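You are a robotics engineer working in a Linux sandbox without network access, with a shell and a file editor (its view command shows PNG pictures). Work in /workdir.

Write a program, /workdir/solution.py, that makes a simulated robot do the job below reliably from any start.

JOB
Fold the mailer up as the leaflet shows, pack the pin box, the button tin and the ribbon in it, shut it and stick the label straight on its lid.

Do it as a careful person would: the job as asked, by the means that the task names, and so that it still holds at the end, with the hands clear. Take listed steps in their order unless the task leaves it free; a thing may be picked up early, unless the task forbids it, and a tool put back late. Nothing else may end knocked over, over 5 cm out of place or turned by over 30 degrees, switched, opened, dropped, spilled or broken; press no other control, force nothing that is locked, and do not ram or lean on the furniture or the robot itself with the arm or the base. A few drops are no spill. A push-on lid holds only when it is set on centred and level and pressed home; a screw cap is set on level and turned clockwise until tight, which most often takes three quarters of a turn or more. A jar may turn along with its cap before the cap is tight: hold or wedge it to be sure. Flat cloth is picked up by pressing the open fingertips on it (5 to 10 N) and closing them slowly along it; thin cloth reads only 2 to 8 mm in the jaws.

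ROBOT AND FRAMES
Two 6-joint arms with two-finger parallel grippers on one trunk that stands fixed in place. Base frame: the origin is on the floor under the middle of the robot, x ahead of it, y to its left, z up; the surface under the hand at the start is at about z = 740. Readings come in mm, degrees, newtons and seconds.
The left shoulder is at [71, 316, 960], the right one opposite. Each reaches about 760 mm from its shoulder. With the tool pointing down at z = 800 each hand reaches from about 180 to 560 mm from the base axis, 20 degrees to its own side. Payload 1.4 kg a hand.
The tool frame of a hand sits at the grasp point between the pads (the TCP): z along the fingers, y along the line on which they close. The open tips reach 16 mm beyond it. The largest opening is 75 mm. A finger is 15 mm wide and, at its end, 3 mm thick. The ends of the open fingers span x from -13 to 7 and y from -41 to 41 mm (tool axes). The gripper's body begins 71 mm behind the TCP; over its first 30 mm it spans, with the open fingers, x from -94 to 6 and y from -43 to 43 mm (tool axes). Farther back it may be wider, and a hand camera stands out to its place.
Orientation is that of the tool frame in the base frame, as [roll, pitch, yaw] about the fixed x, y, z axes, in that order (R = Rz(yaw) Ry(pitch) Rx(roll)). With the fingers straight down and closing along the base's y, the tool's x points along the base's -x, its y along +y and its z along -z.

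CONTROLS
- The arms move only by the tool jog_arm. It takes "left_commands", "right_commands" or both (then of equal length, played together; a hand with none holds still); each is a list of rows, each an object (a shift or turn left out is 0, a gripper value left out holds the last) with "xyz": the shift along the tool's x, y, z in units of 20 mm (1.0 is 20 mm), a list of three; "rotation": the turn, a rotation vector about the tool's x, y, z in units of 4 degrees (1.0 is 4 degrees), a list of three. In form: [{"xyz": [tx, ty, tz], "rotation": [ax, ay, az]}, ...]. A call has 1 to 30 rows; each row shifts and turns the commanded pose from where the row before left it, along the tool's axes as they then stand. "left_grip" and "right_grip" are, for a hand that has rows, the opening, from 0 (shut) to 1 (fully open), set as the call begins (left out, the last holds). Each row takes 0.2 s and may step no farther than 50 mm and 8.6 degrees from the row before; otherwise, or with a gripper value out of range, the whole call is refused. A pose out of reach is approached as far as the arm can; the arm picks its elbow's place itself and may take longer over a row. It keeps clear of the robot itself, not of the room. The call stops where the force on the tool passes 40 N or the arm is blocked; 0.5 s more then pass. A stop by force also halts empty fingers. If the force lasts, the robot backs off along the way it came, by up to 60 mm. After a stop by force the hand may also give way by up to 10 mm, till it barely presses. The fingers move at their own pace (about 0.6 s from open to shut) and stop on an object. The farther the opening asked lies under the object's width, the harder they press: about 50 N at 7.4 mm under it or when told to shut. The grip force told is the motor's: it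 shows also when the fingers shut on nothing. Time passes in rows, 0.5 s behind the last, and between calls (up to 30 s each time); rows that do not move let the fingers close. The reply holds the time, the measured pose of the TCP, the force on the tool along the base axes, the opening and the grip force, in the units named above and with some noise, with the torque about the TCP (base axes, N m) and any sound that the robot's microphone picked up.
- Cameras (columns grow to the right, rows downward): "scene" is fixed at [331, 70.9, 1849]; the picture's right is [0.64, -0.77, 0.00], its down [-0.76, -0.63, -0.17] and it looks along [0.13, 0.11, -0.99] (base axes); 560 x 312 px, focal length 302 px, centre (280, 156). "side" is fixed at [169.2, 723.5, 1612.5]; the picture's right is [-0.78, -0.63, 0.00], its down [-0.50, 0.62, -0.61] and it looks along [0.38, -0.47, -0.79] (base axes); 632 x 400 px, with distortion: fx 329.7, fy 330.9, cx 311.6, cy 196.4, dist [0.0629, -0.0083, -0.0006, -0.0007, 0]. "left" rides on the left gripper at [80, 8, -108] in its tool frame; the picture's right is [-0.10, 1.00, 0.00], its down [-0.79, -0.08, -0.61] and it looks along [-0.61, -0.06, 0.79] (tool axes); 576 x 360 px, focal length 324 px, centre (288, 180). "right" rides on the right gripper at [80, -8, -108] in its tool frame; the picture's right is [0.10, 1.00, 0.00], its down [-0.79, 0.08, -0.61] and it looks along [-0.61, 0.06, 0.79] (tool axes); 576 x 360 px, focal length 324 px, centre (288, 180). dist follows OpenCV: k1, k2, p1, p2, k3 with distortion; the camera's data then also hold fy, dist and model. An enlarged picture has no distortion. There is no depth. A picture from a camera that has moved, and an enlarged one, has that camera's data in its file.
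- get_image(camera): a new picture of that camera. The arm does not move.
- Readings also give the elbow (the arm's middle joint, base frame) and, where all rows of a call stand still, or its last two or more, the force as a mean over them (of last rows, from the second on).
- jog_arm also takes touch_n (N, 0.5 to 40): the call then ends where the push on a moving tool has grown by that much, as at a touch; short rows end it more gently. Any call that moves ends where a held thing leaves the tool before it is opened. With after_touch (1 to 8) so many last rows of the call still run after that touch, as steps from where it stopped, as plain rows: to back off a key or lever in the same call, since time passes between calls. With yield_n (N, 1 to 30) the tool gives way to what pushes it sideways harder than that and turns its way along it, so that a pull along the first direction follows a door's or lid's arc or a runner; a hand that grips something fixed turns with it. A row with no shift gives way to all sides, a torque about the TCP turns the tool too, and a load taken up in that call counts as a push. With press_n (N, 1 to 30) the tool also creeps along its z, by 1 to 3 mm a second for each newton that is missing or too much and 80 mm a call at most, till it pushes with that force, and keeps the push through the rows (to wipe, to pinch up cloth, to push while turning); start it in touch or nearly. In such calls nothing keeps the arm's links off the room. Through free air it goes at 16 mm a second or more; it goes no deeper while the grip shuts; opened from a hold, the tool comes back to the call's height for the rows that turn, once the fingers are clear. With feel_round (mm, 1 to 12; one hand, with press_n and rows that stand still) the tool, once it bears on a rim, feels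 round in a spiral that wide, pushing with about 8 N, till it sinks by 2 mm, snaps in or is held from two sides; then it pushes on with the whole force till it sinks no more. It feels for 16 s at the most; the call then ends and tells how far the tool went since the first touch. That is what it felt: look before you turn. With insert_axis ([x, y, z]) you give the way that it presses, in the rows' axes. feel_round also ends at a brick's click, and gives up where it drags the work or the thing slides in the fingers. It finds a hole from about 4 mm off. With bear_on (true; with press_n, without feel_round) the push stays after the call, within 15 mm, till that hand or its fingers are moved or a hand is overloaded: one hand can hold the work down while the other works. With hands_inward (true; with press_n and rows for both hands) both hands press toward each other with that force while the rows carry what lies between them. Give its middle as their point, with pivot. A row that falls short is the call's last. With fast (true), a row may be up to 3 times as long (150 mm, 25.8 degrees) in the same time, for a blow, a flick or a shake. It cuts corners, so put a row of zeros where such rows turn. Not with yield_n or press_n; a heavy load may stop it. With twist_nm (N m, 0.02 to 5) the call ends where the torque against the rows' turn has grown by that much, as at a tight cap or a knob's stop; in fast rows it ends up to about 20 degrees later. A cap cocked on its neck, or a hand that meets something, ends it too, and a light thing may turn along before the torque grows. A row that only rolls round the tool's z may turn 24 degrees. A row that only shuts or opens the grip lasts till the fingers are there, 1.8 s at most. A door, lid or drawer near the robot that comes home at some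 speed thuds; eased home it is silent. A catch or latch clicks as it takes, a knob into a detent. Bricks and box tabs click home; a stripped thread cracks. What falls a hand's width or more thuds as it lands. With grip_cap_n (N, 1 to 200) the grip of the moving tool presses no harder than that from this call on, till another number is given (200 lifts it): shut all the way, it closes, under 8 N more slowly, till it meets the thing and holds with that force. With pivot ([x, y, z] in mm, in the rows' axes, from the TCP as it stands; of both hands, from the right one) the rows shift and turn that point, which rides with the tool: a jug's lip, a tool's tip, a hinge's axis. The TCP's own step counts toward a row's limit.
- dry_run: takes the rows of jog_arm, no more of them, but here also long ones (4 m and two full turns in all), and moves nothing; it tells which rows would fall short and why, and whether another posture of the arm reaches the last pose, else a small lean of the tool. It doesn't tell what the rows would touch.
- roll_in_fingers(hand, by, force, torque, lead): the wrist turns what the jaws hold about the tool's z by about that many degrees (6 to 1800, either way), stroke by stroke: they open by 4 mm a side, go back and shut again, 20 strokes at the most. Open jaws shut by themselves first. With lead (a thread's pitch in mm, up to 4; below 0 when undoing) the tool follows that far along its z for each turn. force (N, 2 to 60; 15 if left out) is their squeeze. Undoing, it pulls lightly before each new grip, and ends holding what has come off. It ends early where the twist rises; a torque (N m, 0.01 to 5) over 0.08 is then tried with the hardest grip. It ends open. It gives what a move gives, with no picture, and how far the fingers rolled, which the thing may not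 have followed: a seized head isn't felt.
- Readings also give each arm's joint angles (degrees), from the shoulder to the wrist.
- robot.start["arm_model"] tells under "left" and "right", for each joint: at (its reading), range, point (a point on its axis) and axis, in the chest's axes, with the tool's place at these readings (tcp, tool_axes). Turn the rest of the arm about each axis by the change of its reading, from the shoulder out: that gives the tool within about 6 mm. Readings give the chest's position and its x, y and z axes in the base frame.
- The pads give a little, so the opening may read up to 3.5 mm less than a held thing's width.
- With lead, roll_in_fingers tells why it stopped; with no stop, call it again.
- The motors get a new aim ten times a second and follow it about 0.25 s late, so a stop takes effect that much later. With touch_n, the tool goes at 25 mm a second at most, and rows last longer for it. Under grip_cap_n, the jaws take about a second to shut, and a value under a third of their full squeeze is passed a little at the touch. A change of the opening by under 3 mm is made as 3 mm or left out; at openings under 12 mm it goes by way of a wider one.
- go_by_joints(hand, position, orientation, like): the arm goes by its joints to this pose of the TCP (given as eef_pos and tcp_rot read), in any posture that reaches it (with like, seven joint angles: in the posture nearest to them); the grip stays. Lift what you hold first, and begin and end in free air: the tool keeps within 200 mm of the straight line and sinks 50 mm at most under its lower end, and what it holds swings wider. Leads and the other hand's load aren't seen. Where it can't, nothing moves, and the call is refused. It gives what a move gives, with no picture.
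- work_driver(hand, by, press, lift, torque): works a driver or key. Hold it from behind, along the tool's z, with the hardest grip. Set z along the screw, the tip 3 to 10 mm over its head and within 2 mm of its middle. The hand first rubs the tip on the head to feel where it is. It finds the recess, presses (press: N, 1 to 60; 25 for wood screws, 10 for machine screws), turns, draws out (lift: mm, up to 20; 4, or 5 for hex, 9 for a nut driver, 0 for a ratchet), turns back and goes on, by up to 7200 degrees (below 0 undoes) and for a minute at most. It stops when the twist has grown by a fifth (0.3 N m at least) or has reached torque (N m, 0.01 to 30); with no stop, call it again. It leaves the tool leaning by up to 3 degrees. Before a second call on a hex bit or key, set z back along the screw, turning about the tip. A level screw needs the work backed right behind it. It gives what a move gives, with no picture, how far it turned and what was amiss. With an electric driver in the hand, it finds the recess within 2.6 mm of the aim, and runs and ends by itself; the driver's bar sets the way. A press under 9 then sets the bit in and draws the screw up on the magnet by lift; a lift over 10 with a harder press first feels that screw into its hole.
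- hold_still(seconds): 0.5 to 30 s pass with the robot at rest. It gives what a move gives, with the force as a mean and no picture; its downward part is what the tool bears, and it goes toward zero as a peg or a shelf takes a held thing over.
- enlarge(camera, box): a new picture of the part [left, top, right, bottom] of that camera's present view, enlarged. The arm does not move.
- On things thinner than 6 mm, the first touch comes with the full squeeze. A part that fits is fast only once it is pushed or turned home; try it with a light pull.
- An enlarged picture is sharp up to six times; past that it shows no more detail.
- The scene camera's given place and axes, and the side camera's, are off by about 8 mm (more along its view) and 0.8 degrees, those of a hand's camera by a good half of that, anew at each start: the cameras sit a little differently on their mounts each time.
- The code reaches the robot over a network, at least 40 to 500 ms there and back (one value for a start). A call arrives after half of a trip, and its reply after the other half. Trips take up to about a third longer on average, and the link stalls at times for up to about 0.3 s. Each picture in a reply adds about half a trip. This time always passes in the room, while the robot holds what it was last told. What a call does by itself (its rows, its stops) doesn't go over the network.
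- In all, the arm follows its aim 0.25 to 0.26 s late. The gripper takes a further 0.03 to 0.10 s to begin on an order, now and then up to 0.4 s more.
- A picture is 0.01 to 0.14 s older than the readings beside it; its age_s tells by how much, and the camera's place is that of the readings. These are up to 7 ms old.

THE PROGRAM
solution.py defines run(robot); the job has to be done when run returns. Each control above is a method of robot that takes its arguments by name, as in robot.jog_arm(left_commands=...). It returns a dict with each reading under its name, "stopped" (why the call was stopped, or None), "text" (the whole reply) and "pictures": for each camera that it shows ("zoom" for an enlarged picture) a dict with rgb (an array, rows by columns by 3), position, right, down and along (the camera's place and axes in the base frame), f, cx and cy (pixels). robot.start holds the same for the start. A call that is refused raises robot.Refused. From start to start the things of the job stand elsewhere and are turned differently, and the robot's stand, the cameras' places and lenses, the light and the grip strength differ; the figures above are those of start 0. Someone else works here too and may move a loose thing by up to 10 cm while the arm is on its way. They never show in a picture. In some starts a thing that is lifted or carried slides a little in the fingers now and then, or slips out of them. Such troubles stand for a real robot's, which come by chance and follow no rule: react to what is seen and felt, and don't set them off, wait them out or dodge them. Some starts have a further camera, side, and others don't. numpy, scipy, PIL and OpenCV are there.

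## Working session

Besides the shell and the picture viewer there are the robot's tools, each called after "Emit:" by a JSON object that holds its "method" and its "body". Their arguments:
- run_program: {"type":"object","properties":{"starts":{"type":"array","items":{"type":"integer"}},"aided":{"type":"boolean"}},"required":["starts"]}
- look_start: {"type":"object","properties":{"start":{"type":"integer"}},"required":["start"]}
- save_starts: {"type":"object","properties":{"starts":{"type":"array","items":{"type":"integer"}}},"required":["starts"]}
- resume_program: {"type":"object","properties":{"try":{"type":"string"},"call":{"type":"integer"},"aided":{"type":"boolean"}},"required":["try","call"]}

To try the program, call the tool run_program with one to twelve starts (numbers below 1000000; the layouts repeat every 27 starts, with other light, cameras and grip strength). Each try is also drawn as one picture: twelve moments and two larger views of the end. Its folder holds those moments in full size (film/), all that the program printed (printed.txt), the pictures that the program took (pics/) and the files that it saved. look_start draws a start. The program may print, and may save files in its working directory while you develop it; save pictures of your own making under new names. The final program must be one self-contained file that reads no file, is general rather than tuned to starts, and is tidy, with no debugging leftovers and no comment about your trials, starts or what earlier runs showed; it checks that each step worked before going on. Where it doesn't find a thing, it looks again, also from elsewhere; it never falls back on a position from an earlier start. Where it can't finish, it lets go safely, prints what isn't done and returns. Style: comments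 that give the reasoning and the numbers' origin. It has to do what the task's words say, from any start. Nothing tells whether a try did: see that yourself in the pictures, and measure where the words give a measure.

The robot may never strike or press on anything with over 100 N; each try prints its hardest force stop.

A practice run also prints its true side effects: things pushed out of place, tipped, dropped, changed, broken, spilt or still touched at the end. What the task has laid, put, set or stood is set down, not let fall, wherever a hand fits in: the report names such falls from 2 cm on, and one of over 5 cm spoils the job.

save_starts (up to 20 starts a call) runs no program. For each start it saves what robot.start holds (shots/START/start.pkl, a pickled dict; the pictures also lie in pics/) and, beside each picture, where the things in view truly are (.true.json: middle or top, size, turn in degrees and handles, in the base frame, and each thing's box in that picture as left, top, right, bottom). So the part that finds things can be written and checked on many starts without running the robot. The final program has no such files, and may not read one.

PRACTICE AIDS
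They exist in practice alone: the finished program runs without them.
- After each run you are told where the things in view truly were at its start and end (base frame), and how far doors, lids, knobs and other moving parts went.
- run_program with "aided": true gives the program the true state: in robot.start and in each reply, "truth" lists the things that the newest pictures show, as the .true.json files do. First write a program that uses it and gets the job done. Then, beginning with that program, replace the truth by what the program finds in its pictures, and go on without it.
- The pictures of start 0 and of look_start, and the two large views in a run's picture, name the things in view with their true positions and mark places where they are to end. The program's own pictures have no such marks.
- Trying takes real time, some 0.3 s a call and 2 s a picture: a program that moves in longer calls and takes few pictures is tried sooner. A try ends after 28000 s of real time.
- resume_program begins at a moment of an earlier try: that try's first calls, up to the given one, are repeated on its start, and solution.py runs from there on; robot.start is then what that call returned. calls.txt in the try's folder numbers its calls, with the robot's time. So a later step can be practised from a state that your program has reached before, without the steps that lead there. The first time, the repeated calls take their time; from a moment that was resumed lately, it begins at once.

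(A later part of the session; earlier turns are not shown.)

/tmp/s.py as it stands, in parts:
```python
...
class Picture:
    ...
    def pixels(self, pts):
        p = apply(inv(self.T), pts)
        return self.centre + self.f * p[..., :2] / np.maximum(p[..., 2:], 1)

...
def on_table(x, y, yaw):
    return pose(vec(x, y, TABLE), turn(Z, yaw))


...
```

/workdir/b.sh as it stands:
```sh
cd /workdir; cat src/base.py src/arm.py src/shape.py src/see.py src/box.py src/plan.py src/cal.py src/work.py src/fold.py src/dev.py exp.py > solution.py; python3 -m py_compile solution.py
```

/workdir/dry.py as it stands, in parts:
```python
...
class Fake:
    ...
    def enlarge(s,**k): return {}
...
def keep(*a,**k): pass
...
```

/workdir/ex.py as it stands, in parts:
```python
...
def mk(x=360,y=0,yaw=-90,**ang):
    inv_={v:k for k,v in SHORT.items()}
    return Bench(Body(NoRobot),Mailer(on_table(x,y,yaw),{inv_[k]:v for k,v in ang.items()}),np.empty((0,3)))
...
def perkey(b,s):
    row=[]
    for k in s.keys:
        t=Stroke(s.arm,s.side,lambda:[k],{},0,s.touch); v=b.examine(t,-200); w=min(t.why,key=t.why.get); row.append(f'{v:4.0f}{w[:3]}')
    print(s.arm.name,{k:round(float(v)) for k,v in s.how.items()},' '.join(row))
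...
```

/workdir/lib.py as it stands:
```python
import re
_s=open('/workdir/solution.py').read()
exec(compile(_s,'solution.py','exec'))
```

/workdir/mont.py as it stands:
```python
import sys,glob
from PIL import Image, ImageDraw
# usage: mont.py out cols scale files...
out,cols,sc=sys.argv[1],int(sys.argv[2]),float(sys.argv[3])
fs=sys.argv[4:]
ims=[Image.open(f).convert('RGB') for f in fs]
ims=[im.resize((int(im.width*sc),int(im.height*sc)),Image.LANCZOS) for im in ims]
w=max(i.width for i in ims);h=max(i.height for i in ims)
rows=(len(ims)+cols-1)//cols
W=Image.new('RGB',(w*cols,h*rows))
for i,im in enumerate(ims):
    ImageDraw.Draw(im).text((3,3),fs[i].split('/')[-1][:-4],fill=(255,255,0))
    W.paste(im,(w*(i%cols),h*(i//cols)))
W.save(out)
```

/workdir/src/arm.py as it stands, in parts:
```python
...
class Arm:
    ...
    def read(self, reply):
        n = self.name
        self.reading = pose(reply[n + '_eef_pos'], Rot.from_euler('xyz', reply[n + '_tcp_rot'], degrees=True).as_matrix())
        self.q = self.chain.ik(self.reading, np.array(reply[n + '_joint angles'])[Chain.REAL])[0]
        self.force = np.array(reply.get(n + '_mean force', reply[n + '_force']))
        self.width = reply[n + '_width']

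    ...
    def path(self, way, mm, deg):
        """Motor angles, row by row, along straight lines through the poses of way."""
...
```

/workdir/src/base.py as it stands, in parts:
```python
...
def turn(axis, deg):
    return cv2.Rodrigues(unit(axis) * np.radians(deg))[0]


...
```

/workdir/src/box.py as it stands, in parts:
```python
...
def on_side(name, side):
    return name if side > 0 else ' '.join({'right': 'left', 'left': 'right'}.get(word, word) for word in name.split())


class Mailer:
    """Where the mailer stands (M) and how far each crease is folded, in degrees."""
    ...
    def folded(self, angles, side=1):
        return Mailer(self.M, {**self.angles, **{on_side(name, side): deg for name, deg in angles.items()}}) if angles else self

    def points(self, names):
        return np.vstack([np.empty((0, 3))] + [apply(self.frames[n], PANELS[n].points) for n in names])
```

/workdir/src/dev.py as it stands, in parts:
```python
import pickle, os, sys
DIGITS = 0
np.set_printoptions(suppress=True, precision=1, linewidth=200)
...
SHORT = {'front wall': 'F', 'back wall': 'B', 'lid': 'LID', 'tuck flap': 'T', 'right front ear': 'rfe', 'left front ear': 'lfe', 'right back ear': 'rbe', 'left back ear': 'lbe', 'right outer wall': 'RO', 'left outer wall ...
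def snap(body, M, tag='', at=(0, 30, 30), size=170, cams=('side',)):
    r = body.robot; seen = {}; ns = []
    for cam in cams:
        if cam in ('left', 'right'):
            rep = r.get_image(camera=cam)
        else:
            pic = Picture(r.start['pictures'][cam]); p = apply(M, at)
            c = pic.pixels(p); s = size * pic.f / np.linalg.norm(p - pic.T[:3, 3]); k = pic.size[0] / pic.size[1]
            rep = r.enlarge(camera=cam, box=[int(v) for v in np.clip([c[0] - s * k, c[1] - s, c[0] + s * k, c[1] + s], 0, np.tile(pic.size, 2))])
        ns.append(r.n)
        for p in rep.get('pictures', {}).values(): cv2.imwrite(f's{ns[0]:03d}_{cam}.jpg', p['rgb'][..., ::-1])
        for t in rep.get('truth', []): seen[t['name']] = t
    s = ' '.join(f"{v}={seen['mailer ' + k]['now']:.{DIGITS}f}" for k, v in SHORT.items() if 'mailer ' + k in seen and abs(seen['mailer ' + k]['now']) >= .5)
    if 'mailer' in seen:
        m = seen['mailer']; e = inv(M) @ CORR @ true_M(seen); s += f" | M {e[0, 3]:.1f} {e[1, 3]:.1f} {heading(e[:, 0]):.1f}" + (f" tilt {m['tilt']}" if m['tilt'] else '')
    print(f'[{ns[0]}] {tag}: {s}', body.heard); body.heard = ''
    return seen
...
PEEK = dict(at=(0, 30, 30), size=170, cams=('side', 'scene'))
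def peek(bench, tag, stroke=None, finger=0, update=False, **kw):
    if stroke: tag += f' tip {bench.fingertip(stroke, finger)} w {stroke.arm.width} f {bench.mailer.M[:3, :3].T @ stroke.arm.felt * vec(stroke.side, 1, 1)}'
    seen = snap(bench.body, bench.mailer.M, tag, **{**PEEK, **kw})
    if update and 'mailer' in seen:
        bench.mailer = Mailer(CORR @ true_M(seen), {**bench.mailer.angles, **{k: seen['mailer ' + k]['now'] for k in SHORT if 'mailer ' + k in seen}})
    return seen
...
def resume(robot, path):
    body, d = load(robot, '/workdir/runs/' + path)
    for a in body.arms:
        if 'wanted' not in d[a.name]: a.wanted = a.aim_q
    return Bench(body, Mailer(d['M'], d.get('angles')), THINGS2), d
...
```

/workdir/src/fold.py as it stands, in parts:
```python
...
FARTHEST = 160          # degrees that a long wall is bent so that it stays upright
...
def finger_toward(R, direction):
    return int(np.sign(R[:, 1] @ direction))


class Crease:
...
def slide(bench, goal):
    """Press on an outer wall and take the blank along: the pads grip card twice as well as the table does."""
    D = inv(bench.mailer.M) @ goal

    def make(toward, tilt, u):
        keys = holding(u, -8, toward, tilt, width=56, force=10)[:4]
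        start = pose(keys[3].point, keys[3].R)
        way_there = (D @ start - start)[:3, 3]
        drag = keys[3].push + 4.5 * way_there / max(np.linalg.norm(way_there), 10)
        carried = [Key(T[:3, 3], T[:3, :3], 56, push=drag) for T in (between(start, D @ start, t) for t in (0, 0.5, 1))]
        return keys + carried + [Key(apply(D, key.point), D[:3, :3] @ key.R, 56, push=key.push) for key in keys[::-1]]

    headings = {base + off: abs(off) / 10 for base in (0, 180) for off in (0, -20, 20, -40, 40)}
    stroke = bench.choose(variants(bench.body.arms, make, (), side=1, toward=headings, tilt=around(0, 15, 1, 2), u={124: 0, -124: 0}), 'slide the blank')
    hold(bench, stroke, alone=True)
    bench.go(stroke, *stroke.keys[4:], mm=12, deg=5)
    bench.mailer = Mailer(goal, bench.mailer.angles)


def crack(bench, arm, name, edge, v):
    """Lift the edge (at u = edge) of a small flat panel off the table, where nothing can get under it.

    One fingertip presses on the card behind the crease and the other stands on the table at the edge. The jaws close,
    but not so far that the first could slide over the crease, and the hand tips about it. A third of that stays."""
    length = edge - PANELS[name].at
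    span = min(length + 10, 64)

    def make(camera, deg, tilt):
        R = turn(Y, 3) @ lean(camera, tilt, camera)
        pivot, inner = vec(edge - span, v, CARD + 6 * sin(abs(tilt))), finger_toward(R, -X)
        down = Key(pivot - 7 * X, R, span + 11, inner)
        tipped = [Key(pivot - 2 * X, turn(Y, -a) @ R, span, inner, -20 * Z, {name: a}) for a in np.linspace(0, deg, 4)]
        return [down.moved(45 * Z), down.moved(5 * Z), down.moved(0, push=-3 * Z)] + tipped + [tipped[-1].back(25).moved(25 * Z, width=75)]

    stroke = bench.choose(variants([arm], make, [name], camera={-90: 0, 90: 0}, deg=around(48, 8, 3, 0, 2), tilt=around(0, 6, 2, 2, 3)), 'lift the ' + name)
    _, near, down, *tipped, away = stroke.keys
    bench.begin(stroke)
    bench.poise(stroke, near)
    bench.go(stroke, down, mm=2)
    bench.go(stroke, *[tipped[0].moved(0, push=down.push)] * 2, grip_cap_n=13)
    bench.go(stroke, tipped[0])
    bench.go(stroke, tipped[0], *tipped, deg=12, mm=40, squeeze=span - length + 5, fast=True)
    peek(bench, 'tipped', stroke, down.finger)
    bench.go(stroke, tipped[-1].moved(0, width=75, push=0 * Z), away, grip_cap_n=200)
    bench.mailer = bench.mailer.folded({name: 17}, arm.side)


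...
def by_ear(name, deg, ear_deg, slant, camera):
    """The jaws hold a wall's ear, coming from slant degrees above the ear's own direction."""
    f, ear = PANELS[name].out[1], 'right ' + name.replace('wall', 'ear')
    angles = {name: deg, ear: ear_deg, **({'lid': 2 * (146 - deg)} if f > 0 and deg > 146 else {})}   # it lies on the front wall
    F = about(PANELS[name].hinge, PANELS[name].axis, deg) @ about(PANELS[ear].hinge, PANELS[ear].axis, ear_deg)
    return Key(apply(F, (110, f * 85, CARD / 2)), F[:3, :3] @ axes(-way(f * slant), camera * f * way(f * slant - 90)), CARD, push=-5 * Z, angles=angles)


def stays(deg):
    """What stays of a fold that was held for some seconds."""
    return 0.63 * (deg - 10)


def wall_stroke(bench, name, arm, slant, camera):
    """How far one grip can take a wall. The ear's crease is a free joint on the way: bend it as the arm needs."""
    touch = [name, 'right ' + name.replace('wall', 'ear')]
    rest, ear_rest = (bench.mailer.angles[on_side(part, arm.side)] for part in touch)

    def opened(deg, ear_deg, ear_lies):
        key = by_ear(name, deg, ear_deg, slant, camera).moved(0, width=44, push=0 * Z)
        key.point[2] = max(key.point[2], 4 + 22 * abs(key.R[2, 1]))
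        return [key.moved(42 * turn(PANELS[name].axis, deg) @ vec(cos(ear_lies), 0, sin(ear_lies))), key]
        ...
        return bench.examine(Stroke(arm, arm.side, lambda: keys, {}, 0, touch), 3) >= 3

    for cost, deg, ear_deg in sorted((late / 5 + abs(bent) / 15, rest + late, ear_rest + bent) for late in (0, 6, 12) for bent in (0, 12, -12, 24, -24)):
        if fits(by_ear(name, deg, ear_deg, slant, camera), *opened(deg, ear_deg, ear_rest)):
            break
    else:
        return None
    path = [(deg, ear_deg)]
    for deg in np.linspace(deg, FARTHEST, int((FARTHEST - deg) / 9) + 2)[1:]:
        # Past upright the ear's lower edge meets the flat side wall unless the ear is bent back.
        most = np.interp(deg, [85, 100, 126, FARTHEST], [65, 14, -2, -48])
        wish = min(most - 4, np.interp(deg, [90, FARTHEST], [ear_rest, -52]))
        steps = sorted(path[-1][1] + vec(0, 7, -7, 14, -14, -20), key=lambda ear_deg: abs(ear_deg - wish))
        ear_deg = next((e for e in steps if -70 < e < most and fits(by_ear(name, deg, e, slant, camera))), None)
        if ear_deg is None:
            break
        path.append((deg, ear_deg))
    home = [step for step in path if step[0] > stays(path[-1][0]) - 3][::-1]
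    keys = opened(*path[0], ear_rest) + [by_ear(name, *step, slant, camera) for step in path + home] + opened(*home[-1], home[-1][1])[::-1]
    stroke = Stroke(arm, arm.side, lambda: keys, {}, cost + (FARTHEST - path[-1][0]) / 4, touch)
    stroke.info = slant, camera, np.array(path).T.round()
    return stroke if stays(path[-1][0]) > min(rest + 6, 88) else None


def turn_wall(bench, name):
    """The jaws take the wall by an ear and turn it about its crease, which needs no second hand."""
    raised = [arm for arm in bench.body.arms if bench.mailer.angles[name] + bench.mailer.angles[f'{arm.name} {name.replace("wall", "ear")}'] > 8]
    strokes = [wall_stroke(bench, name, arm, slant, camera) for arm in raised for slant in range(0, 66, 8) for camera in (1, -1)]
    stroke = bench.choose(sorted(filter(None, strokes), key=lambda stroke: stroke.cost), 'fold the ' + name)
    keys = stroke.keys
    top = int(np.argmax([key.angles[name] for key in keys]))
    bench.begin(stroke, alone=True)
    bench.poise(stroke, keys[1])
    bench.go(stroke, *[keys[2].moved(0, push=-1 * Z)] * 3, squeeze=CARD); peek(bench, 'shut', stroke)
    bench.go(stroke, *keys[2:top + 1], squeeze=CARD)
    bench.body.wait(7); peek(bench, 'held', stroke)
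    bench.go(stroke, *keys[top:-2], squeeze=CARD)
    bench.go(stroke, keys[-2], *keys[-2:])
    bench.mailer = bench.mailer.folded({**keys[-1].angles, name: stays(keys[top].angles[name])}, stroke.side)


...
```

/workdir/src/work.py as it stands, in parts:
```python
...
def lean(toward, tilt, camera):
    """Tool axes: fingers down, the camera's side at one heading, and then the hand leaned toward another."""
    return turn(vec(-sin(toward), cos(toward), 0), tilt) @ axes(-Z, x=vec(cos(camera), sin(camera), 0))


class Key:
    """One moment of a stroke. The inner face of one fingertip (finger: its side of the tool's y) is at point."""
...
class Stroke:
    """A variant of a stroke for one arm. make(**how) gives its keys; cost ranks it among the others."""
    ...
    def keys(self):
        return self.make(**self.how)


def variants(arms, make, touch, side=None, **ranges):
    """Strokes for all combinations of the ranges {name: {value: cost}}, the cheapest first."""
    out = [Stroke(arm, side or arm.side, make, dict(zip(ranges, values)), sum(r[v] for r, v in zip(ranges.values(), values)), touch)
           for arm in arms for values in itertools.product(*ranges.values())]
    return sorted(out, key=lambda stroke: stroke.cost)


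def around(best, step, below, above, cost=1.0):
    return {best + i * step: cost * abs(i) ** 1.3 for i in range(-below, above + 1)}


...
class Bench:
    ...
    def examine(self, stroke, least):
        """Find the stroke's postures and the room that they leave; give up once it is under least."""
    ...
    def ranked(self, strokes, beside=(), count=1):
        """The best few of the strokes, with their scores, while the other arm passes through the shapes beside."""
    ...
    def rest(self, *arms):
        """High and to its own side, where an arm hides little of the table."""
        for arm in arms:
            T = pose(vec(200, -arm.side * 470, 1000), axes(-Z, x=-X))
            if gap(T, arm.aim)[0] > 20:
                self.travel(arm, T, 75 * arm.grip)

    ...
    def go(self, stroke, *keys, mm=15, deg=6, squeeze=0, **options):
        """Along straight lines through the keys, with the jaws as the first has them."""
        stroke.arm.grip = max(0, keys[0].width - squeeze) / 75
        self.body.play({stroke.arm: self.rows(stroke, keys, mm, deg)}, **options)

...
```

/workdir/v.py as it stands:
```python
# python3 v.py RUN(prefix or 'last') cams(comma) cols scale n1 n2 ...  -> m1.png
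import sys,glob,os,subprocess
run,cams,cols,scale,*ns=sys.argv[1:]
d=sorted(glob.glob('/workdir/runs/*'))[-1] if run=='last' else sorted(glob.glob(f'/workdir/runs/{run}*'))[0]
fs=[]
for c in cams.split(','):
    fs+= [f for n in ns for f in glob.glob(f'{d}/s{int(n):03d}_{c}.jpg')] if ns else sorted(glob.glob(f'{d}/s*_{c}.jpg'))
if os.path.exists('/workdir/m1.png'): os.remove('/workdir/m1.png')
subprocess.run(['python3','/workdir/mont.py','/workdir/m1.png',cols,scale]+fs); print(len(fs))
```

```bash
cd /workdir && cat > t.py <<'E'
from ex import *
import time
for name,ang,xs in [('front wall',dict(rfe=e),(320,350,380,410)) for e in (26,40,55)]+[('back wall',dict(rbe=e,F=92,rfe=-20,lfe=-20),(350,380,410)) for e in (26,40,55)]:
  for x in xs:
    b=mk(x,0,-90,**ang); t=time.time()
    st=[wall_stroke(b,name,arm,slant,c) for arm in b.body.arms[1:] for slant in range(0,66,8) for c in (1,-1)]
    for sc,s in b.ranked(sorted(filter(None,st),key=lambda s:s.cost),count=1):
        p=s.info[2]; print(name,list(ang.values())[0],x,round(sc,1),s.info[:2],p[0,[0,-1]],p[1,[0,-1]],{k: round(v) for k, v in s.why.items() if v < 15})
for v in (75,-75):
 for x in (320,350,380,410,440):
  b=mk(x,0,-90); out=[]
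  for arm in b.body.arms:
    best=[]
    for cam in (-90,90):
      for tilt in (-8,0,8,16,24):
        R=turn(Y,3)@lean(cam,tilt,cam)
        ok=[a for a in range(-30,75,5) if b.examine(Stroke(arm,1,lambda:[Key((80,v,5),turn(Y,-a)@R,54,finger_toward(R,-X),-20*Z*(a>=0))],{},0,[]),3)>=3]
        if 0 in ok: best.append((max(ok),cam,tilt))
    out.append((arm.name,best))
  print(v,x,out)
E
python3 t.py
```

```text
front wall 26 350 37.9 (0, -1) [12. 47.] [38. 59.] {'table': -1, 'aim': 6, 'trunk': 12}
front wall 26 380 32.3 (8, -1) [ 6. 57.] [38. 59.] {'table': 0, 'aim': 4, 'reach': 9, 'trunk': 13}
front wall 26 410 28.3 (16, -1) [ 0. 62.] [26. 54.] {'table': 0, 'aim': 8, 'reach': 12}
front wall 40 350 33.8 (0, -1) [12. 47.] [40. 61.] {'table': 2, 'aim': 7, 'trunk': 13}
front wall 40 380 29.7 (8, -1) [ 6. 57.] [40. 61.] {'table': 3, 'aim': 4, 'reach': 5, 'trunk': 14}
front wall 40 410 26.3 (16, -1) [ 0. 62.] [40. 54.] {'table': 6, 'aim': 5, 'reach': 12}
front wall 55 350 31.6 (8, -1) [12. 56.] [67. 60.] {'table': 6, 'aim': 4}
front wall 55 380 29.4 (8, -1) [ 6. 57.] [55. 62.] {'table': 5, 'aim': 6, 'reach': 4}
front wall 55 410 26.6 (24, -1) [12. 73.] [55. 48.] {'table': 4, 'aim': 12}
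back wall 26 350 24.4 (24, 1) [ 6. 83.] [38. 31.] {'card': 2, 'table': 6, 'reach': 10}
back wall 26 380 25.6 (16, 1) [ 0. 71.] [38. 38.] {'card': 9, 'table': 5, 'reach': 3}
back wall 26 410 26.7 (16, 1) [12. 73.] [26. 40.] {'card': 9, 'table': 6, 'reach': 4}
back wall 40 350 22.4 (24, 1) [ 6. 83.] [40. 40.] {'card': 5, 'table': 9, 'reach': 13}
back wall 40 380 23.7 (16, 1) [ 0. 71.] [40. 40.] {'card': 14, 'table': 9, 'reach': 6}
back wall 40 410 25.2 (16, 1) [ 6. 74.] [40. 40.] {'card': 13, 'table': 3, 'reach': 7}
back wall 55 350 20.4 (24, 1) [ 6. 83.] [55. 55.] {'card': 13, 'table': 13}
back wall 55 380 22.0 (24, 1) [12. 82.] [55. 55.] {'card': 13}
back wall 55 410 22.6 (16, 1) [ 6. 74.] [55. 55.] {'card': 14, 'table': 12}
75 320 [('left', [(70, -90, 8), (70, -90, 16), (70, -90, 24)]), ('right', [(25, -90, -8), (35, -90, 0), (45, -90, 8), (50, -90, 16), (55, -90, 24)])]
75 350 [('left', [(70, -90, 16), (70, -90, 24)]), ('right', [(20, -90, -8), (30, -90, 0), (40, -90, 8), (45, -90, 16), (55, -90, 24)])]
75 380 [('left', [(70, -90, 24)]), ('right', [(10, -90, -8), (25, -90, 0), (35, -90, 8), (45, -90, 16), (55, -90, 24)])]
75 410 [('left', []), ('right', [(15, -90, 0), (25, -90, 8), (40, -90, 16), (50, -90, 24)])]
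75 440 [('left', []), ('right', [(5, -90, 0), (20, -90, 8), (30, -90, 16), (45, -90, 24)])]
-75 320 [('left', []), ('right', [])]
-75 350 [('left', [(20, -90, -8)]), ('right', [(45, -90, -8)])]
-75 380 [('left', [(70, -90, -8), (25, -90, 0)]), ('right', [(40, -90, -8), (45, -90, 0)])]
-75 410 [('left', [(70, -90, 0), (30, -90, 8), (0, -90, 16)]), ('right', [(35, -90, -8), (40, -90, 0), (50, -90, 8)])]
-75 440 [('left', [(70, -90, 8), (40, -90, 16), (10, -90, 24)]), ('right', [(30, -90, -8), (40, -90, 0), (45, -90, 8), (50, -90, 16)])]
```

```bash
cd /workdir && python3 - <<'E'
s=open('src/fold.py').read()
s=s.replace("def crack(bench, arm, name, edge, v):","def crack(bench, side, name, edge, v):")
s=s.replace("variants([arm], make, [name], camera={-90: 0, 90: 0}, deg=around(48, 8, 3, 0, 2), tilt=around(0, 6, 2, 2, 3)), 'lift the ' + name)","variants(bench.body.arms, make, [name], side, deg=around(60 if length < 50 else 50, 7, 4, 0, 2), tilt=around(0, 8, 1, 3, 1.5)), 'lift the ' + on_side(name, side))")
s=s.replace("def make(camera, deg, tilt):\n        R = turn(Y, 3) @ lean(camera, tilt, camera)","def make(deg, tilt):\n        R = turn(Y, 3) @ lean(-90, tilt, -90)")
s=s.replace("bench.mailer.folded({name: 17}, arm.side)","bench.mailer.folded({name: stays(stroke.how['deg'])}, side)")
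s=s.replace("""    bench.go(stroke, *stroke.keys[4:], mm=12, deg=5)
    bench.mailer = Mailer(goal, bench.mailer.angles)
""","""    keys, arm = stroke.keys, stroke.arm
    pressed = arm.now; peek(bench, 'pressed', stroke)
    bench.go(stroke, *keys[4:7], mm=12, deg=5); peek(bench, f'slid {keys[6].point}', stroke)
    bench.go(stroke, *keys[7:9]); peek(bench, f'eased', stroke)
    bench.go(stroke, *keys[9:])
    bench.mailer = Mailer(goal, bench.mailer.angles)
""")
open('src/fold.py','w').write(s)
E
cat > exp.py <<'E'
def run(robot):
    bench, d = resume(robot, '008_start2/cal.pkl'); L, R = arms = bench.body.arms
    PEEK.update(cams=('side', 'scene'))
    for i in range(2): slide(bench, on_table(405, -20, -90)); peek(bench, 'slid', update=True)
    crack(bench, 1, 'right back ear', 134.6, 75); peek(bench, 'c', update=True)
    crack(bench, -1, 'right back ear', 134.6, 75); peek(bench, 'c', update=True)
    crack(bench, 1, 'right inner wall', 220.2, -28); peek(bench, 'c', update=True)
    crack(bench, -1, 'right inner wall', 220.2, -28); peek(bench, 'c', update=True)
    crack(bench, 1, 'right front ear', 134.6, -75); peek(bench, 'c', update=True)
    keep(bench, 'a')
    for wall in ('front wall', 'back wall'):
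        for i in range(4):
            if bench.mailer.angles[wall] > 87: break
            turn_wall(bench, wall); bench.rest(*arms); peek(bench, wall, update=True)
        keep(bench, wall[0] + 'w')
E
sh b.sh && python3 dry.py
```

```text
  * slide the blank left {'toward': 180, 'tilt': 0, 'u': -124} {}
  * slide the blank left {'toward': 180, 'tilt': 0, 'u': -124} {}
  * lift the right back ear right {'deg': 46, 'tilt': 24} {}
  * lift the left back ear right {'deg': 60, 'tilt': 24} {'reach': 13}
  * lift the right inner wall right {'deg': 50, 'tilt': 8} {'table': 13}
  * lift the left inner wall left {'deg': 43, 'tilt': 8} {'table': 13}
  * lift the right front ear right {'deg': 46, 'tilt': 8} {'reach': 7, 'table': 14, 'aim': 10}
  * fold the front wall right (16, -1, array([[ 6, 15, 23, 32, 40, 49, 57], [35, 35, 42, 42, 49, 56, 63]])) {'reach': 12, 'card': 1, 'aim': 8}
  * fold the front wall left (40, 1, array([[ 36,45,54,62,71,80,89,98, 107, 116, 125, 133, 142, 151, 160], [ 24,10, 3, 3, 3, 3, 3,-4, -11, -18, -25, -32, -39, -46, -53]])) {'reach': 11, 'things': 9, 'aim': 4}
  * fold the back wall left (8, 1, array([[ 0,9, 18, 27, 36, 44, 53, 62], [32, 32, 32, 32, 32, 38, 46, 52]])) {'card': 6}
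  * fold the back wall right (24, 1, array([[33, 41, 50, 58, 67, 75, 84], [35, 21, 28, 28, 28, 28, 28]])) {'card': 1, 'things': 10, 'table': 5}
  * fold the back wall right (56, -1, array([[ 52,61,70,79,88,97, 106, 115, 124, 133, 142, 151, 160], [ 16, 9, 9, 9, 9, 9, 9, 2, -12, -19, -33, -40, -54]])) {'reach': 4, 'card': 8, 'aim': 5}
dry ok 13.9 s
```

Emit:
{"method": "resume_program", "body": {"try": "008_start2", "call": 61, "aided": true}}

```text
start 2: the program crashed; ended at 487 s after 198 calls; force stops 0; side effects: none; picture: runs/054_start2/film.png
truly, at the start (base frame, mm): mailer middle [342.0, -5.0, 741.0], turned -86.0 degrees; pin box middle [394.0, 351.0, 756.0], turned 142.0 degrees; mailer inside top [346.0, -5.0, 743.0], turned -86.0 degrees; button tin middle [448.0, 407.0, 756.0], turned 124.0 degrees; ribbon middle [339.0, 294.0, 756.0], turned 156.0 degrees; label middle [576.0, -270.0, 815.0], turned -113.0 degrees; mailer front wall middle [263.0, -11.0, 741.0], turned to 0.0 degrees (shut 90.0, open 0.0); mailer right front ear middle [273.0, -122.0, 741.0], turned to -0.0 degrees (shut 90.0, open 0.0); mailer right outer wall middle [351.0, -129.0, 741.0], turned to -0.0 degrees (shut 90.0, open 0.0); mailer left front ear middle [256.0, 100.0, 741.0], turned to -0.0 degrees (shut 90.0, open 0.0); mailer back wall middle [422.0, 1.0, 741.0], turned to -0.0 degrees (shut 90.0, open 0.0); mailer right wall top middle [354.0, -162.0, 741.0], turned to -0.0 degrees (shut 90.0, open 0.0); mailer left outer wall middle [333.0, 119.0, 741.0], turned to -0.0 degrees (shut 90.0, open 0.0); mailer right back ear middle [428.0, -110.0, 741.0], turned to 0.0 degrees (shut 90.0, open 0.0); mailer right inner wall middle [356.0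, -195.0, 741.0], turned to -0.0 degrees (shut 90.0, open 0.0); mailer left wall top middle [330.0, 153.0, 741.0], turned to -0.0 degrees (shut 90.0, open 0.0)
truly, at the end (base frame, mm): mailer middle [433.0, -35.0, 767.0], turned -92.0 degrees; pin box middle [394.0, 351.0, 756.0], turned 142.0 degrees; mailer inside top [437.0, -36.0, 766.0], turned -92.0 degrees; button tin middle [448.0, 407.0, 756.0], turned 124.0 degrees; ribbon middle [339.0, 294.0, 756.0], turned 156.0 degrees; label middle [576.0, -270.0, 815.0], turned -113.0 degrees; parts board middle [394.0, 351.0, 744.0], turned 136.0 degrees; mailer right inner wall middle [431.0, -225.0, 775.0], turned to 18.9 degrees (shut 90.0, open 0.0); mailer right front ear middle [397.0, -145.0, 819.0], turned to -10.7 degrees (shut 90.0, open 0.0); mailer right wall top middle [427.0, -193.0, 767.0], turned to 0.4 degrees (shut 90.0, open 0.0)
truly, parts that move: mailer front wall turns from 90 (shut) to 0 (open) degrees: 0 at the start, 0 to 149.4 on the way, 88 at the end; mailer right front ear turns from 90 (shut) to 0 (open) degrees: -0 at the start, -39.4 to 60.3 on the way, -10.7 at the end; mailer right outer wall turns from 90 (shut) to 0 (open) degrees: -0 at the start, -0.1 to 0.4 on the way, 0.1 at the end; mailer left front ear turns from 90 (shut) to 0 (open) degrees: -0 at the start, -46.5 to 24.1 on the way, -13.9 at the end; mailer back wall turns from 90 (shut) to 0 (open) degrees: -0 at the start, -0.1 to 60.8 on the way, 30.1 at the end; mailer right wall top turns from 90 (shut) to 0 (open) degrees: -0 at the start, -1.5 to 1.1 on the way, 0.4 at the end; mailer left outer wall turns from 90 (shut) to 0 (open) degrees: -0 at the start, -0.1 to 4.9 on the way, 0 at the end; mailer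 right back ear turns from 90 (shut) to 0 (open) degrees: 0 at the start, 0 to 47.5 on the way, 17.2 at the end
rray([[ 6, 15, 23, 32, 40, 49, 57], [34, 34, 41, 41, 48, 55, 62]])) {'things': 13, 'aim': 5, 'card': 1, 'reach': 14}
[189] shut tip [105.1 -78.2  17.4] w 2.0 f [ 0.8  0.  -0.9]: F=4 rfe=33 rbe=17 RI=24 rw=0 | M -5.2 8.9 -1.9 
[193] held tip [ 97.9 -46.9  43.2] w 2.0 f [-0.4 -1.6 -6. ]: F=54 rfe=60 rbe=17 RI=24 rw=0 | M -6.4 6.8 0.0 
[198] front wall: rfe=33 RT=-2 RI=18 | M -6.3 7.9 -0.9 
  * fold the front wall left (40, 1, array([[ 30,38,47,56,65,73,82,91,99, 108, 117, 125, 134, 143, 151, 160], [ 24,17, 3, 3, 3, 3, 3, 3,-4, -11, -18, -25, -32, -39, -46, -53]])) {'things': 7, 'aim': 9, 'reach': 12}
[209] shut tip [107.5 -75.5  28.1] w 2.0 f [-0.1  0.6 -1.6]: F=28 rfe=33 lfe=24 lbe=28 LI=19 lw=1 | M 4.2 3.2 1.0 
[214] held tip [ 90.2 -11.3  39. ] w 2.0 f [ 1.6 -0.8 -5.8]: F=149 B=2 rfe=-39 lfe=-46 lbe=28 LO=1 LI=19 lw=1 | M 15.8 24.6 4.5 tilt 2 
[219] front wall: rfe=-11 RI=19 | M 6.8 6.2 1.0 
SAVED fw call 221
  * fold the back wall left (0, 1, array([[-0,9, 18, 27, 35, 44, 53, 62], [28, 28, 28, 35, 42, 49, 49, 63]])) {'table': 3, 'card': 4}
[230] shut tip [108.9  87.4  12.3] w 2.0 f [-0.8  0.6 -0.7]: F=89 B=0 lfe=-14 lbe=28 LO=0 LT=1 LI=19 lw=1 | M 3.1 3.0 -0.4 
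[234] held tip [97.2 46.8 44.7] w 2.0 f [-2.   4.8 -8.1]: F=88 B=61 lfe=-14 lbe=60 LT=1 LI=19 lw=1 | M 6.0 5.0 2.1 
[239] back wall: rfe=-11 RI=19 | M 5.8 12.1 0.0 tilt 31 
  * fold the back wall left (24, 1, array([[33, 41, 50, 58, 67, 75, 84], [42, 42, 42, 42, 42, 42, 49]])) {'table': 11, 'card': 5}
[249] shut tip [103.1  78.   35.1] w 0.0 f [-0.1 -0.3 -1.5]: F=88 B=30 lfe=-14 lbe=33 LT=1 LI=19 lw=1 | M 3.9 -4.7 2.0 tilt 31 
[253] held tip [114.8  14.9   7.8] w 0.0 f [ 0.3 -0.4  0.1]: F=88 B=30 LID=0 lfe=-14 lbe=13 LT=1 LI=19 lw=1 | M 5.3 -14.2 3.9 
[258] back wall: rfe=-11 RI=19 | M -3.1 2.9 -1.0 tilt 30 
Traceback (most recent call last):
  File "solution.py", line 1384, in run
    turn_wall(bench, wall); bench.rest(*arms); peek(bench, wall, update=True)
    ~~~~~~~~~^^^^^^^^^^^^^
  File "solution.py", line 1207, in turn_wall
    stroke = bench.choose(sorted(filter(None, strokes), key=lambda stroke: stroke.cost), 'fold the ' + name)
  File "solution.py", line 942, in choose
    raise Trouble(f'no hand has room to {what}')
<run_path>.Trouble: no hand has room to fold the back wall
```

```bash
cd /workdir; head -n -22 runs/054*/printed.txt | cut -c1-200
```

```text
  * slide the blank left {'toward': 180, 'tilt': 0, 'u': -124} {}
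[70] pressed tip [-123.2   -8.2    5. ] w 56.1 f [ -0.2   0.1 -10. ]:  | M -0.1 0.0 -0.0 
[73] slid [-107.6   61.6    3. ] tip [-107.    59.7    4.4] w 55.8 f [  0.9   4.7 -10.6]: LT=0 | M 12.5 45.1 -5.5 
[76] eased tip [-106.7   60.8    4. ] w 56.1 f [-0.1  0.6 -1.9]: LT=0 | M 12.5 45.1 -5.5 
[79] slid: LT=0 | M -3.0 -15.3 -1.1 
  * slide the blank left {'toward': 180, 'tilt': 0, 'u': -124} {}
[89] pressed tip [-124.1   -8.8    4.6] w 55.8 f [ -0.1   0.2 -11.1]: LT=0 | M -0.0 0.0 0.0 
[92] slid [-121.1    5.     3. ] tip [-122.9    3.5    4.1] w 56.1 f [  1.2   4.6 -11. ]: LT=0 | M 2.8 10.1 -0.3 
[95] eased tip [-123.2    5.2    4.5] w 56.1 f [ 0.3  0.5 -2.5]: LT=0 | M 2.8 10.1 -0.3 
[98] slid: LT=0 | M 0.0 -5.3 -1.3 
  * lift the right back ear right {'deg': 46, 'tilt': 24} {}
[110] tipped tip [87.1 72.8  7.4] w 41.2 f [ -0.4  -0.1 -20.1]: rbe=47 | M -2.3 -0.2 0.3 
[113] c: rbe=17 | M -3.3 -0.2 0.3 
  * lift the left back ear right {'deg': 60, 'tilt': 24} {'reach': 13}
[127] tipped tip [82.  75.4  7.5] w 40.3 f [ -2.3  -1.6 -17.5]: lbe=59 LT=0 | M 3.3 0.1 -0.3 
[130] c: lbe=28 LT=0 | M 25.0 -8.5 -0.3 tilt 9 
  * lift the right inner wall right {'deg': 50, 'tilt': 0} {'table': 13, 'reach': 11}
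[143] tipped tip [155.6 -28.8   5.1] w 58.1 f [  0.1  -0.1 -20.6]: rfe=1 rbe=17 RT=1 RI=53 rw=1 | M -3.1 14.1 1.0 
[146] c: rfe=1 rbe=17 RI=24 rw=1 | M -3.4 14.1 1.0 
  * lift the left inner wall left {'deg': 43, 'tilt': 8} {'table': 14}
[161] tipped tip [155.4 -30.9   6.7] w 59.7 f [  0.1   0.5 -20.2]: lbe=28 LT=0 LI=44 | M -1.0 -0.0 -0.2 
[164] c: lbe=28 LT=0 LI=19 | M -1.0 -0.0 -0.2 
  * lift the right front ear right {'deg': 46, 'tilt': 8} {'table': 13, 'aim': 8, 'reach': 13}
[179] tipped tip [ 85.4 -79.1   5.8] w 42.9 f [ -0.7   0.3 -18.9]: rfe=47 rbe=17 RI=24 rw=1 | M -3.4 0.9 -0.4 
[182] c: rfe=22 rbe=17 RI=24 rw=1 | M -3.6 0.9 -0.4 
SAVED a call 184
  * fold the front wall right (16, -1, array([[ 6, 15, 23, 32, 40, 49, 57], [34, 34, 41, 41, 48, 55, 62]])) {'things': 13, 'aim': 5, 'card': 1, 'reach': 14}
[189] shut tip [105.1 -78.2  17.4] w 2.0 f [ 0.8  0.  -0.9]: F=4 rfe=33 rbe=17 RI=24 rw=0 | M -5.2 8.9 -1.9 
[193] held tip [ 97.9 -46.9  43.2] w 2.0 f [-0.4 -1.6 -6. ]: F=54 rfe=60 rbe=17 RI=24 rw=0 | M -6.4 6.8 0.0 
[198] front wall: rfe=33 RT=-2 RI=18 | M -6.3 7.9 -0.9 
  * fold the front wall left (40, 1, array([[ 30,38,47,56,65,73,82,91,99, 108, 117, 125, 134, 143, 151, 160], [ 24,17, 3, 3, 3, 3, 3, 3,-4, -11, -18, -25, -32, -39, -46, -53]])) {'things': 7, 'aim': 9
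[209] shut tip [107.5 -75.5  28.1] w 2.0 f [-0.1  0.6 -1.6]: F=28 rfe=33 lfe=24 lbe=28 LI=19 lw=1 | M 4.2 3.2 1.0 
[214] held tip [ 90.2 -11.3  39. ] w 2.0 f [ 1.6 -0.8 -5.8]: F=149 B=2 rfe=-39 lfe=-46 lbe=28 LO=1 LI=19 lw=1 | M 15.8 24.6 4.5 tilt 2 
[219] front wall: rfe=-11 RI=19 | M 6.8 6.2 1.0 
```

```bash
cd /workdir
cat > t.py <<'E'
from ex import *
import time
for name,ang,xs in [('front wall',dict(B=B,F=F,rfe=30,rbe=e,lbe=e),(385,410)) for B,e in ((50,30),(60,10),(70,0),(80,-8)) for F in (32,60)]:
  for x in xs:
    b=mk(x,0,-90,**ang); t=time.time()
    st=[wall_stroke(b,name,arm,slant,c) for arm in b.body.arms[1:] for slant in range(0,66,8) for c in (1,-1)]
    for sc,s in b.ranked(sorted(filter(None,st),key=lambda s:s.cost),count=1):
        p=s.info[2]; print(name,list(ang.values())[:2],x,round(sc,1),s.info[:2],p[0,[0,-1]],p[1,[0,-1]],{k: round(v) for k, v in s.why.items() if v < 15})
b=mk(400,0,-90,B=92,F=70,rbe=-14,lbe=-14)
for slant in (8,16,24,32,40):
  for c in (1,-1):
    print(slant,c,end=' '); perkey(b,Stroke(b.body.right,1,lambda:[by_ear('front wall',d,e,slant,c) for d,e in ((70,20),(85,10),(100,0),(120,-10),(135,-20),(145,-35),(155,-45),(155,-60))],{},0,['front wall','right front ear']))
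E
python3 t.py
```

```text
front wall [50, 32] 385 6.3 (32, 1) [ 44. 160.] [ 18. -52.] {'card': 7, 'table': 9, 'aim': 7, 'reach': 2}
front wall [50, 32] 410 3.7 (32, 1) [ 32. 160.] [ 18. -52.] {'card': 7, 'table': 10, 'trunk': 12, 'aim': 4, 'reach': 3}
front wall [50, 60] 385 4.6 (40, 1) [ 60. 152.] [ 30. -40.] {'card': 6, 'reach': 4}
front wall [50, 60] 410 3.8 (32, 1) [ 60. 160.] [ 18. -52.] {'card': 7, 'table': 10, 'aim': 9, 'reach': 2}
front wall [60, 32] 385 11.6 (48, -1) [ 44. 133.] [ 30. -12.] {'table': 11, 'aim': 5, 'reach': 4}
front wall [60, 32] 410 5.9 (32, 1) [ 32. 151.] [ 18. -45.] {'card': 6, 'table': 10, 'trunk': 12, 'aim': 4, 'reach': 3}
front wall [60, 60] 385 7.7 (48, 1) [ 60. 135.] [ 30. -26.] {'card': 6, 'reach': 13}
front wall [60, 60] 410 5.9 (32, 1) [ 60. 152.] [ 18. -45.] {'card': 6, 'table': 10, 'aim': 9, 'reach': 2}
front wall [70, 32] 385 11.6 (48, -1) [ 44. 133.] [ 30. -12.] {'table': 11, 'aim': 5, 'reach': 4}
front wall [70, 32] 410 11.0 (48, -1) [ 32. 126.] [ 30. -11.] {'table': 14, 'aim': 4, 'reach': 8}
front wall [70, 60] 385 10.4 (48, 1) [ 60. 127.] [ 30. -19.] {'card': 5, 'reach': 13}
front wall [70, 60] 410 10.1 (56, -1) [ 60. 127.] [ 30. -12.] {'aim': 7, 'reach': 6}
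front wall [80, 32] 385 11.6 (48, -1) [ 44. 133.] [ 30. -12.] {'card': 4, 'table': 11, 'aim': 5, 'reach': 4}
front wall [80, 32] 410 11.0 (48, -1) [ 32. 126.] [ 30. -11.] {'table': 14, 'aim': 4, 'reach': 8}
front wall [80, 60] 385 10.4 (64, -1) [ 60. 118.] [30. -5.] {}
front wall [80, 60] 410 10.1 (56, -1) [ 60. 127.] [ 30. -12.] {'card': 12, 'aim': 7, 'reach': 6}
8 1 right {}  -84rea  -41tab  -47tab  -32tab   -4tab   17car   -6car   -7car
8 -1 right {}  -40tab  -53tab  -51tab  -59rea -140rea -270rea -346rea -304rea
16 1 right {}  -35rea  -22tab  -27tab  -14tab   13tab   -3car  -12car  -11car
16 -1 right {}  -26tab  -34tab  -38tab  -36tab -114rea -249rea -344rea -337rea
24 1 right {}    9rea   -0tab   -6tab    4car   -3car   -9car  -12car  -12car
24 -1 right {}  -13tab  -21tab  -25tab  -21tab  -92rea -231rea -328rea -372rea
32 1 right {}   29rea   21tab   16tab   -1car  -12car  -12car  -12car  -14car
32 -1 right {}    2tab   -6tab  -10tab   -6tab  -75rea -216rea -313rea -409rea
40 1 right {}   44rea   43tab   21car  -10car  -12car  -12car  -12car  -18car
40 -1 right {}   17tab    9tab    5tab    8tab  -62rea -204rea -300rea -448rea
```

```bash
cd /workdir && python3 v.py 054 side,scene 3 0.9 127 130 239
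```

```text
6
```

View /workdir/m1.png

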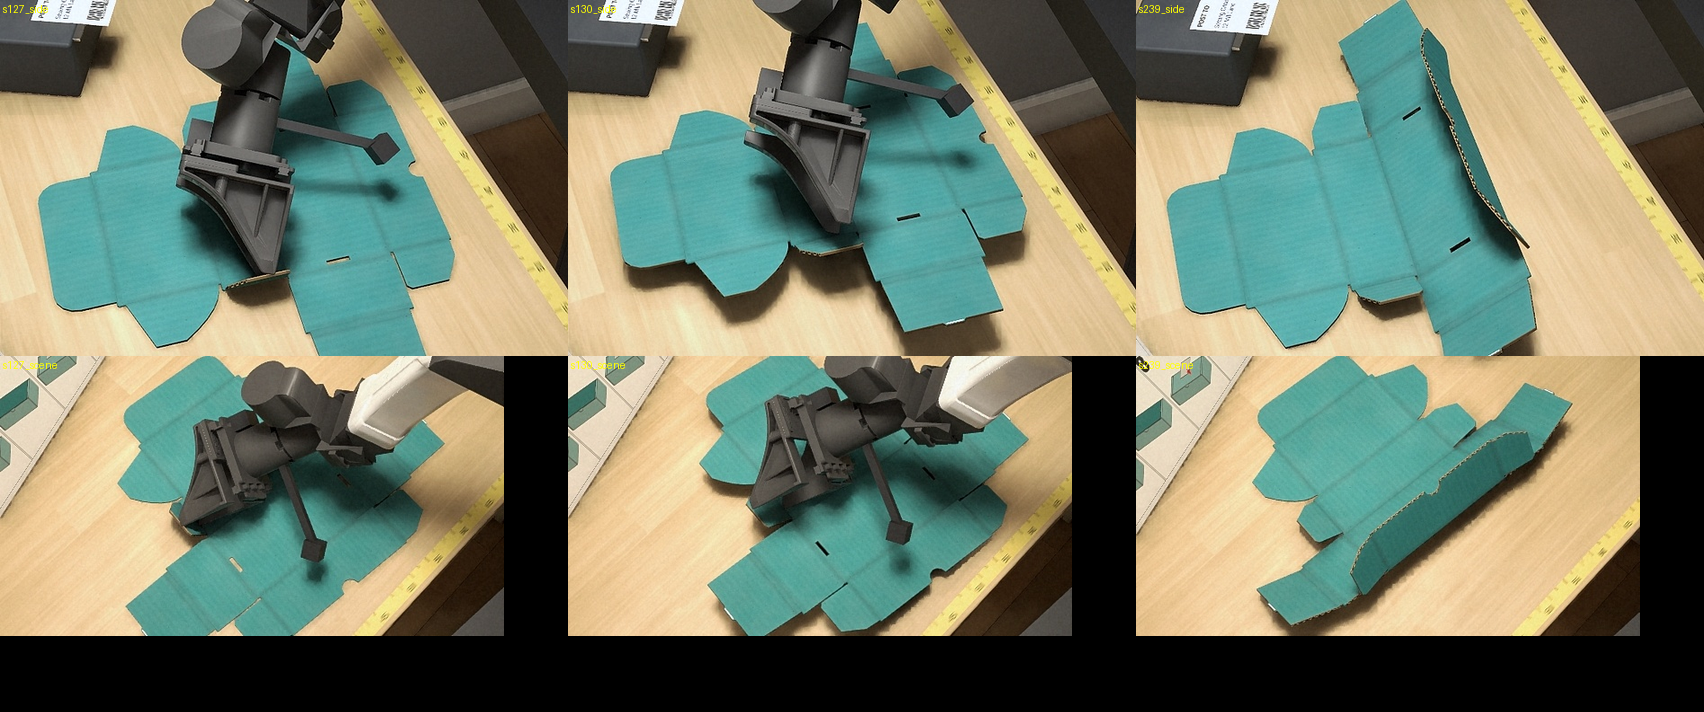

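```bash
cd /workdir && python3 - <<'E'
s=open('src/fold.py').read()
s=s.replace("CARD, push=-5 * Z, angles=angles)","CARD,\n               push=-np.interp(deg, [115, 155], [4, 9]) * Z, angles=angles)")
s=s.replace("def wall_stroke(bench, name, arm, slant, camera):","def wall_stroke(bench, name, arm, slant, camera, goal=FARTHEST):")
s=s.replace("np.linspace(deg, FARTHEST, int((FARTHEST - deg) / 9) + 2)[1:]","np.linspace(deg, goal, int((goal - deg) / 9) + 2)[1:]").replace("cost + (FARTHEST - path[-1][0]) / 4","cost + (goal - path[-1][0]) / 4")
s=s.replace("def turn_wall(bench, name):","def turn_wall(bench, name, goal):").replace("wall_stroke(bench, name, arm, slant, camera) for","wall_stroke(bench, name, arm, slant, camera, goal) for")
open('src/fold.py','w').write(s)
s=open('src/dev.py').read()
s=s.replace("""    seen = snap(bench.body, bench.mailer.M, tag, **{**PEEK, **kw})
""","""    seen = snap(bench.body, bench.mailer.M, tag, **{**PEEK, **kw, **({'more': True} if update else {})})
""")
s=s.replace("size=170, cams=('side',)):","size=170, cams=('side',), more=False):")
s=s.replace("""    s = ' '.join(f"{v}=""","""    if more:
        for k in SHORT:
            if 'mailer ' + k not in seen and 'wing' not in k and 'top' not in k: print('     unseen', k, end=';')
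    s = ' '.join(f"{v}=""")
open('src/dev.py','w').write(s)
E
python3 - <<'E'
import json,glob
fs=sorted(glob.glob('/workdir/runs/054*/pics/*'))
print(fs[-6:])
E
```

```text
['/workdir/runs/054_start2/pics/295_zoom.json', '/workdir/runs/054_start2/pics/295_zoom.png', '/workdir/runs/054_start2/pics/300_zoom.json', '/workdir/runs/054_start2/pics/300_zoom.png', '/workdir/runs/054_start2/pics/301_zoom.json', '/workdir/runs/054_start2/pics/301_zoom.png']
```

```bash
cd /workdir && python3 - <<'E'
s=open('src/dev.py').read()
s=s.replace("""            if 'mailer ' + k not in seen and 'wing' not in k and 'top' not in k: print('     unseen', k, end=';')
""","""            if 'mailer ' + k not in seen and SHORT[k] in WANT:
                c = Picture(r.start['pictures']['scene']).pixels(more.points([k]).mean(0))
                for t in r.enlarge(camera='scene', box=[int(v) for v in (c[0] - 12, c[1] - 8, c[0] + 12, c[1] + 8)]).get('truth', []): seen[t['name']] = t
                if 'mailer ' + k not in seen: print('     unseen', k, end=';')
""").replace("{'more': True}","{'more': bench.mailer}").replace("DIGITS = 0","DIGITS = 0; WANT = ['F', 'B']")
open('src/dev.py','w').write(s)
E
cat > exp.py <<'E'
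def run(robot):
    bench, d = resume(robot, '054_start2/a.pkl'); L, R = arms = bench.body.arms
    WANT.extend(['lbe', 'rbe', 'lfe', 'rfe'])
    for wall, goal, enough in (('back wall', 95, 44), ('front wall', 160, 87), ('back wall', 160, 87)):
        for i in range(3):
            if bench.mailer.angles[wall] > enough: break
            turn_wall(bench, wall, goal); bench.rest(*arms); peek(bench, wall, update=True)
        keep(bench, wall[0] + str(goal))
E
sh b.sh && python3 dry.py
```

```text
  * fold the back wall left (0, 1, array([[-0,9, 17, 26, 34, 43, 52, 60], [28, 28, 28, 35, 42, 49, 49, 63]])) {'table': 7, 'card': 5}
  * fold the back wall left (24, 1, array([[32, 40, 48, 55, 63, 71, 79, 87], [42, 42, 42, 42, 42, 42, 49, 49]])) {'table': 3, 'card': 6}
  * fold the front wall right (8, -1, array([[ 0,9, 18, 27, 36, 44], [34, 41, 41, 48, 48, 55]])) {'aim': 15, 'card': 3}
  * fold the front wall left (40, 1, array([[ 34,42,51,59,67,76,84,93, 101, 109, 118, 126, 135, 143, 152], [ 24,10, 3, 3, 3, 3, 3,-4, -11, -11, -18, -25, -32, -39, -46]])) {'things': 9, 'aim': 8, 'reach': 12, 'card': 10}
  * fold the back wall right (56, -1, array([[ 61,69,77,85,94, 102, 110, 119, 127, 135, 143, 152, 160], [5,12,12,12,12, 5,-2,-9, -16, -30, -37, -44, -51]])) {'things': 10, 'aim': 15, 'reach': 11, 'card': 8}
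dry ok 11.7 s
```

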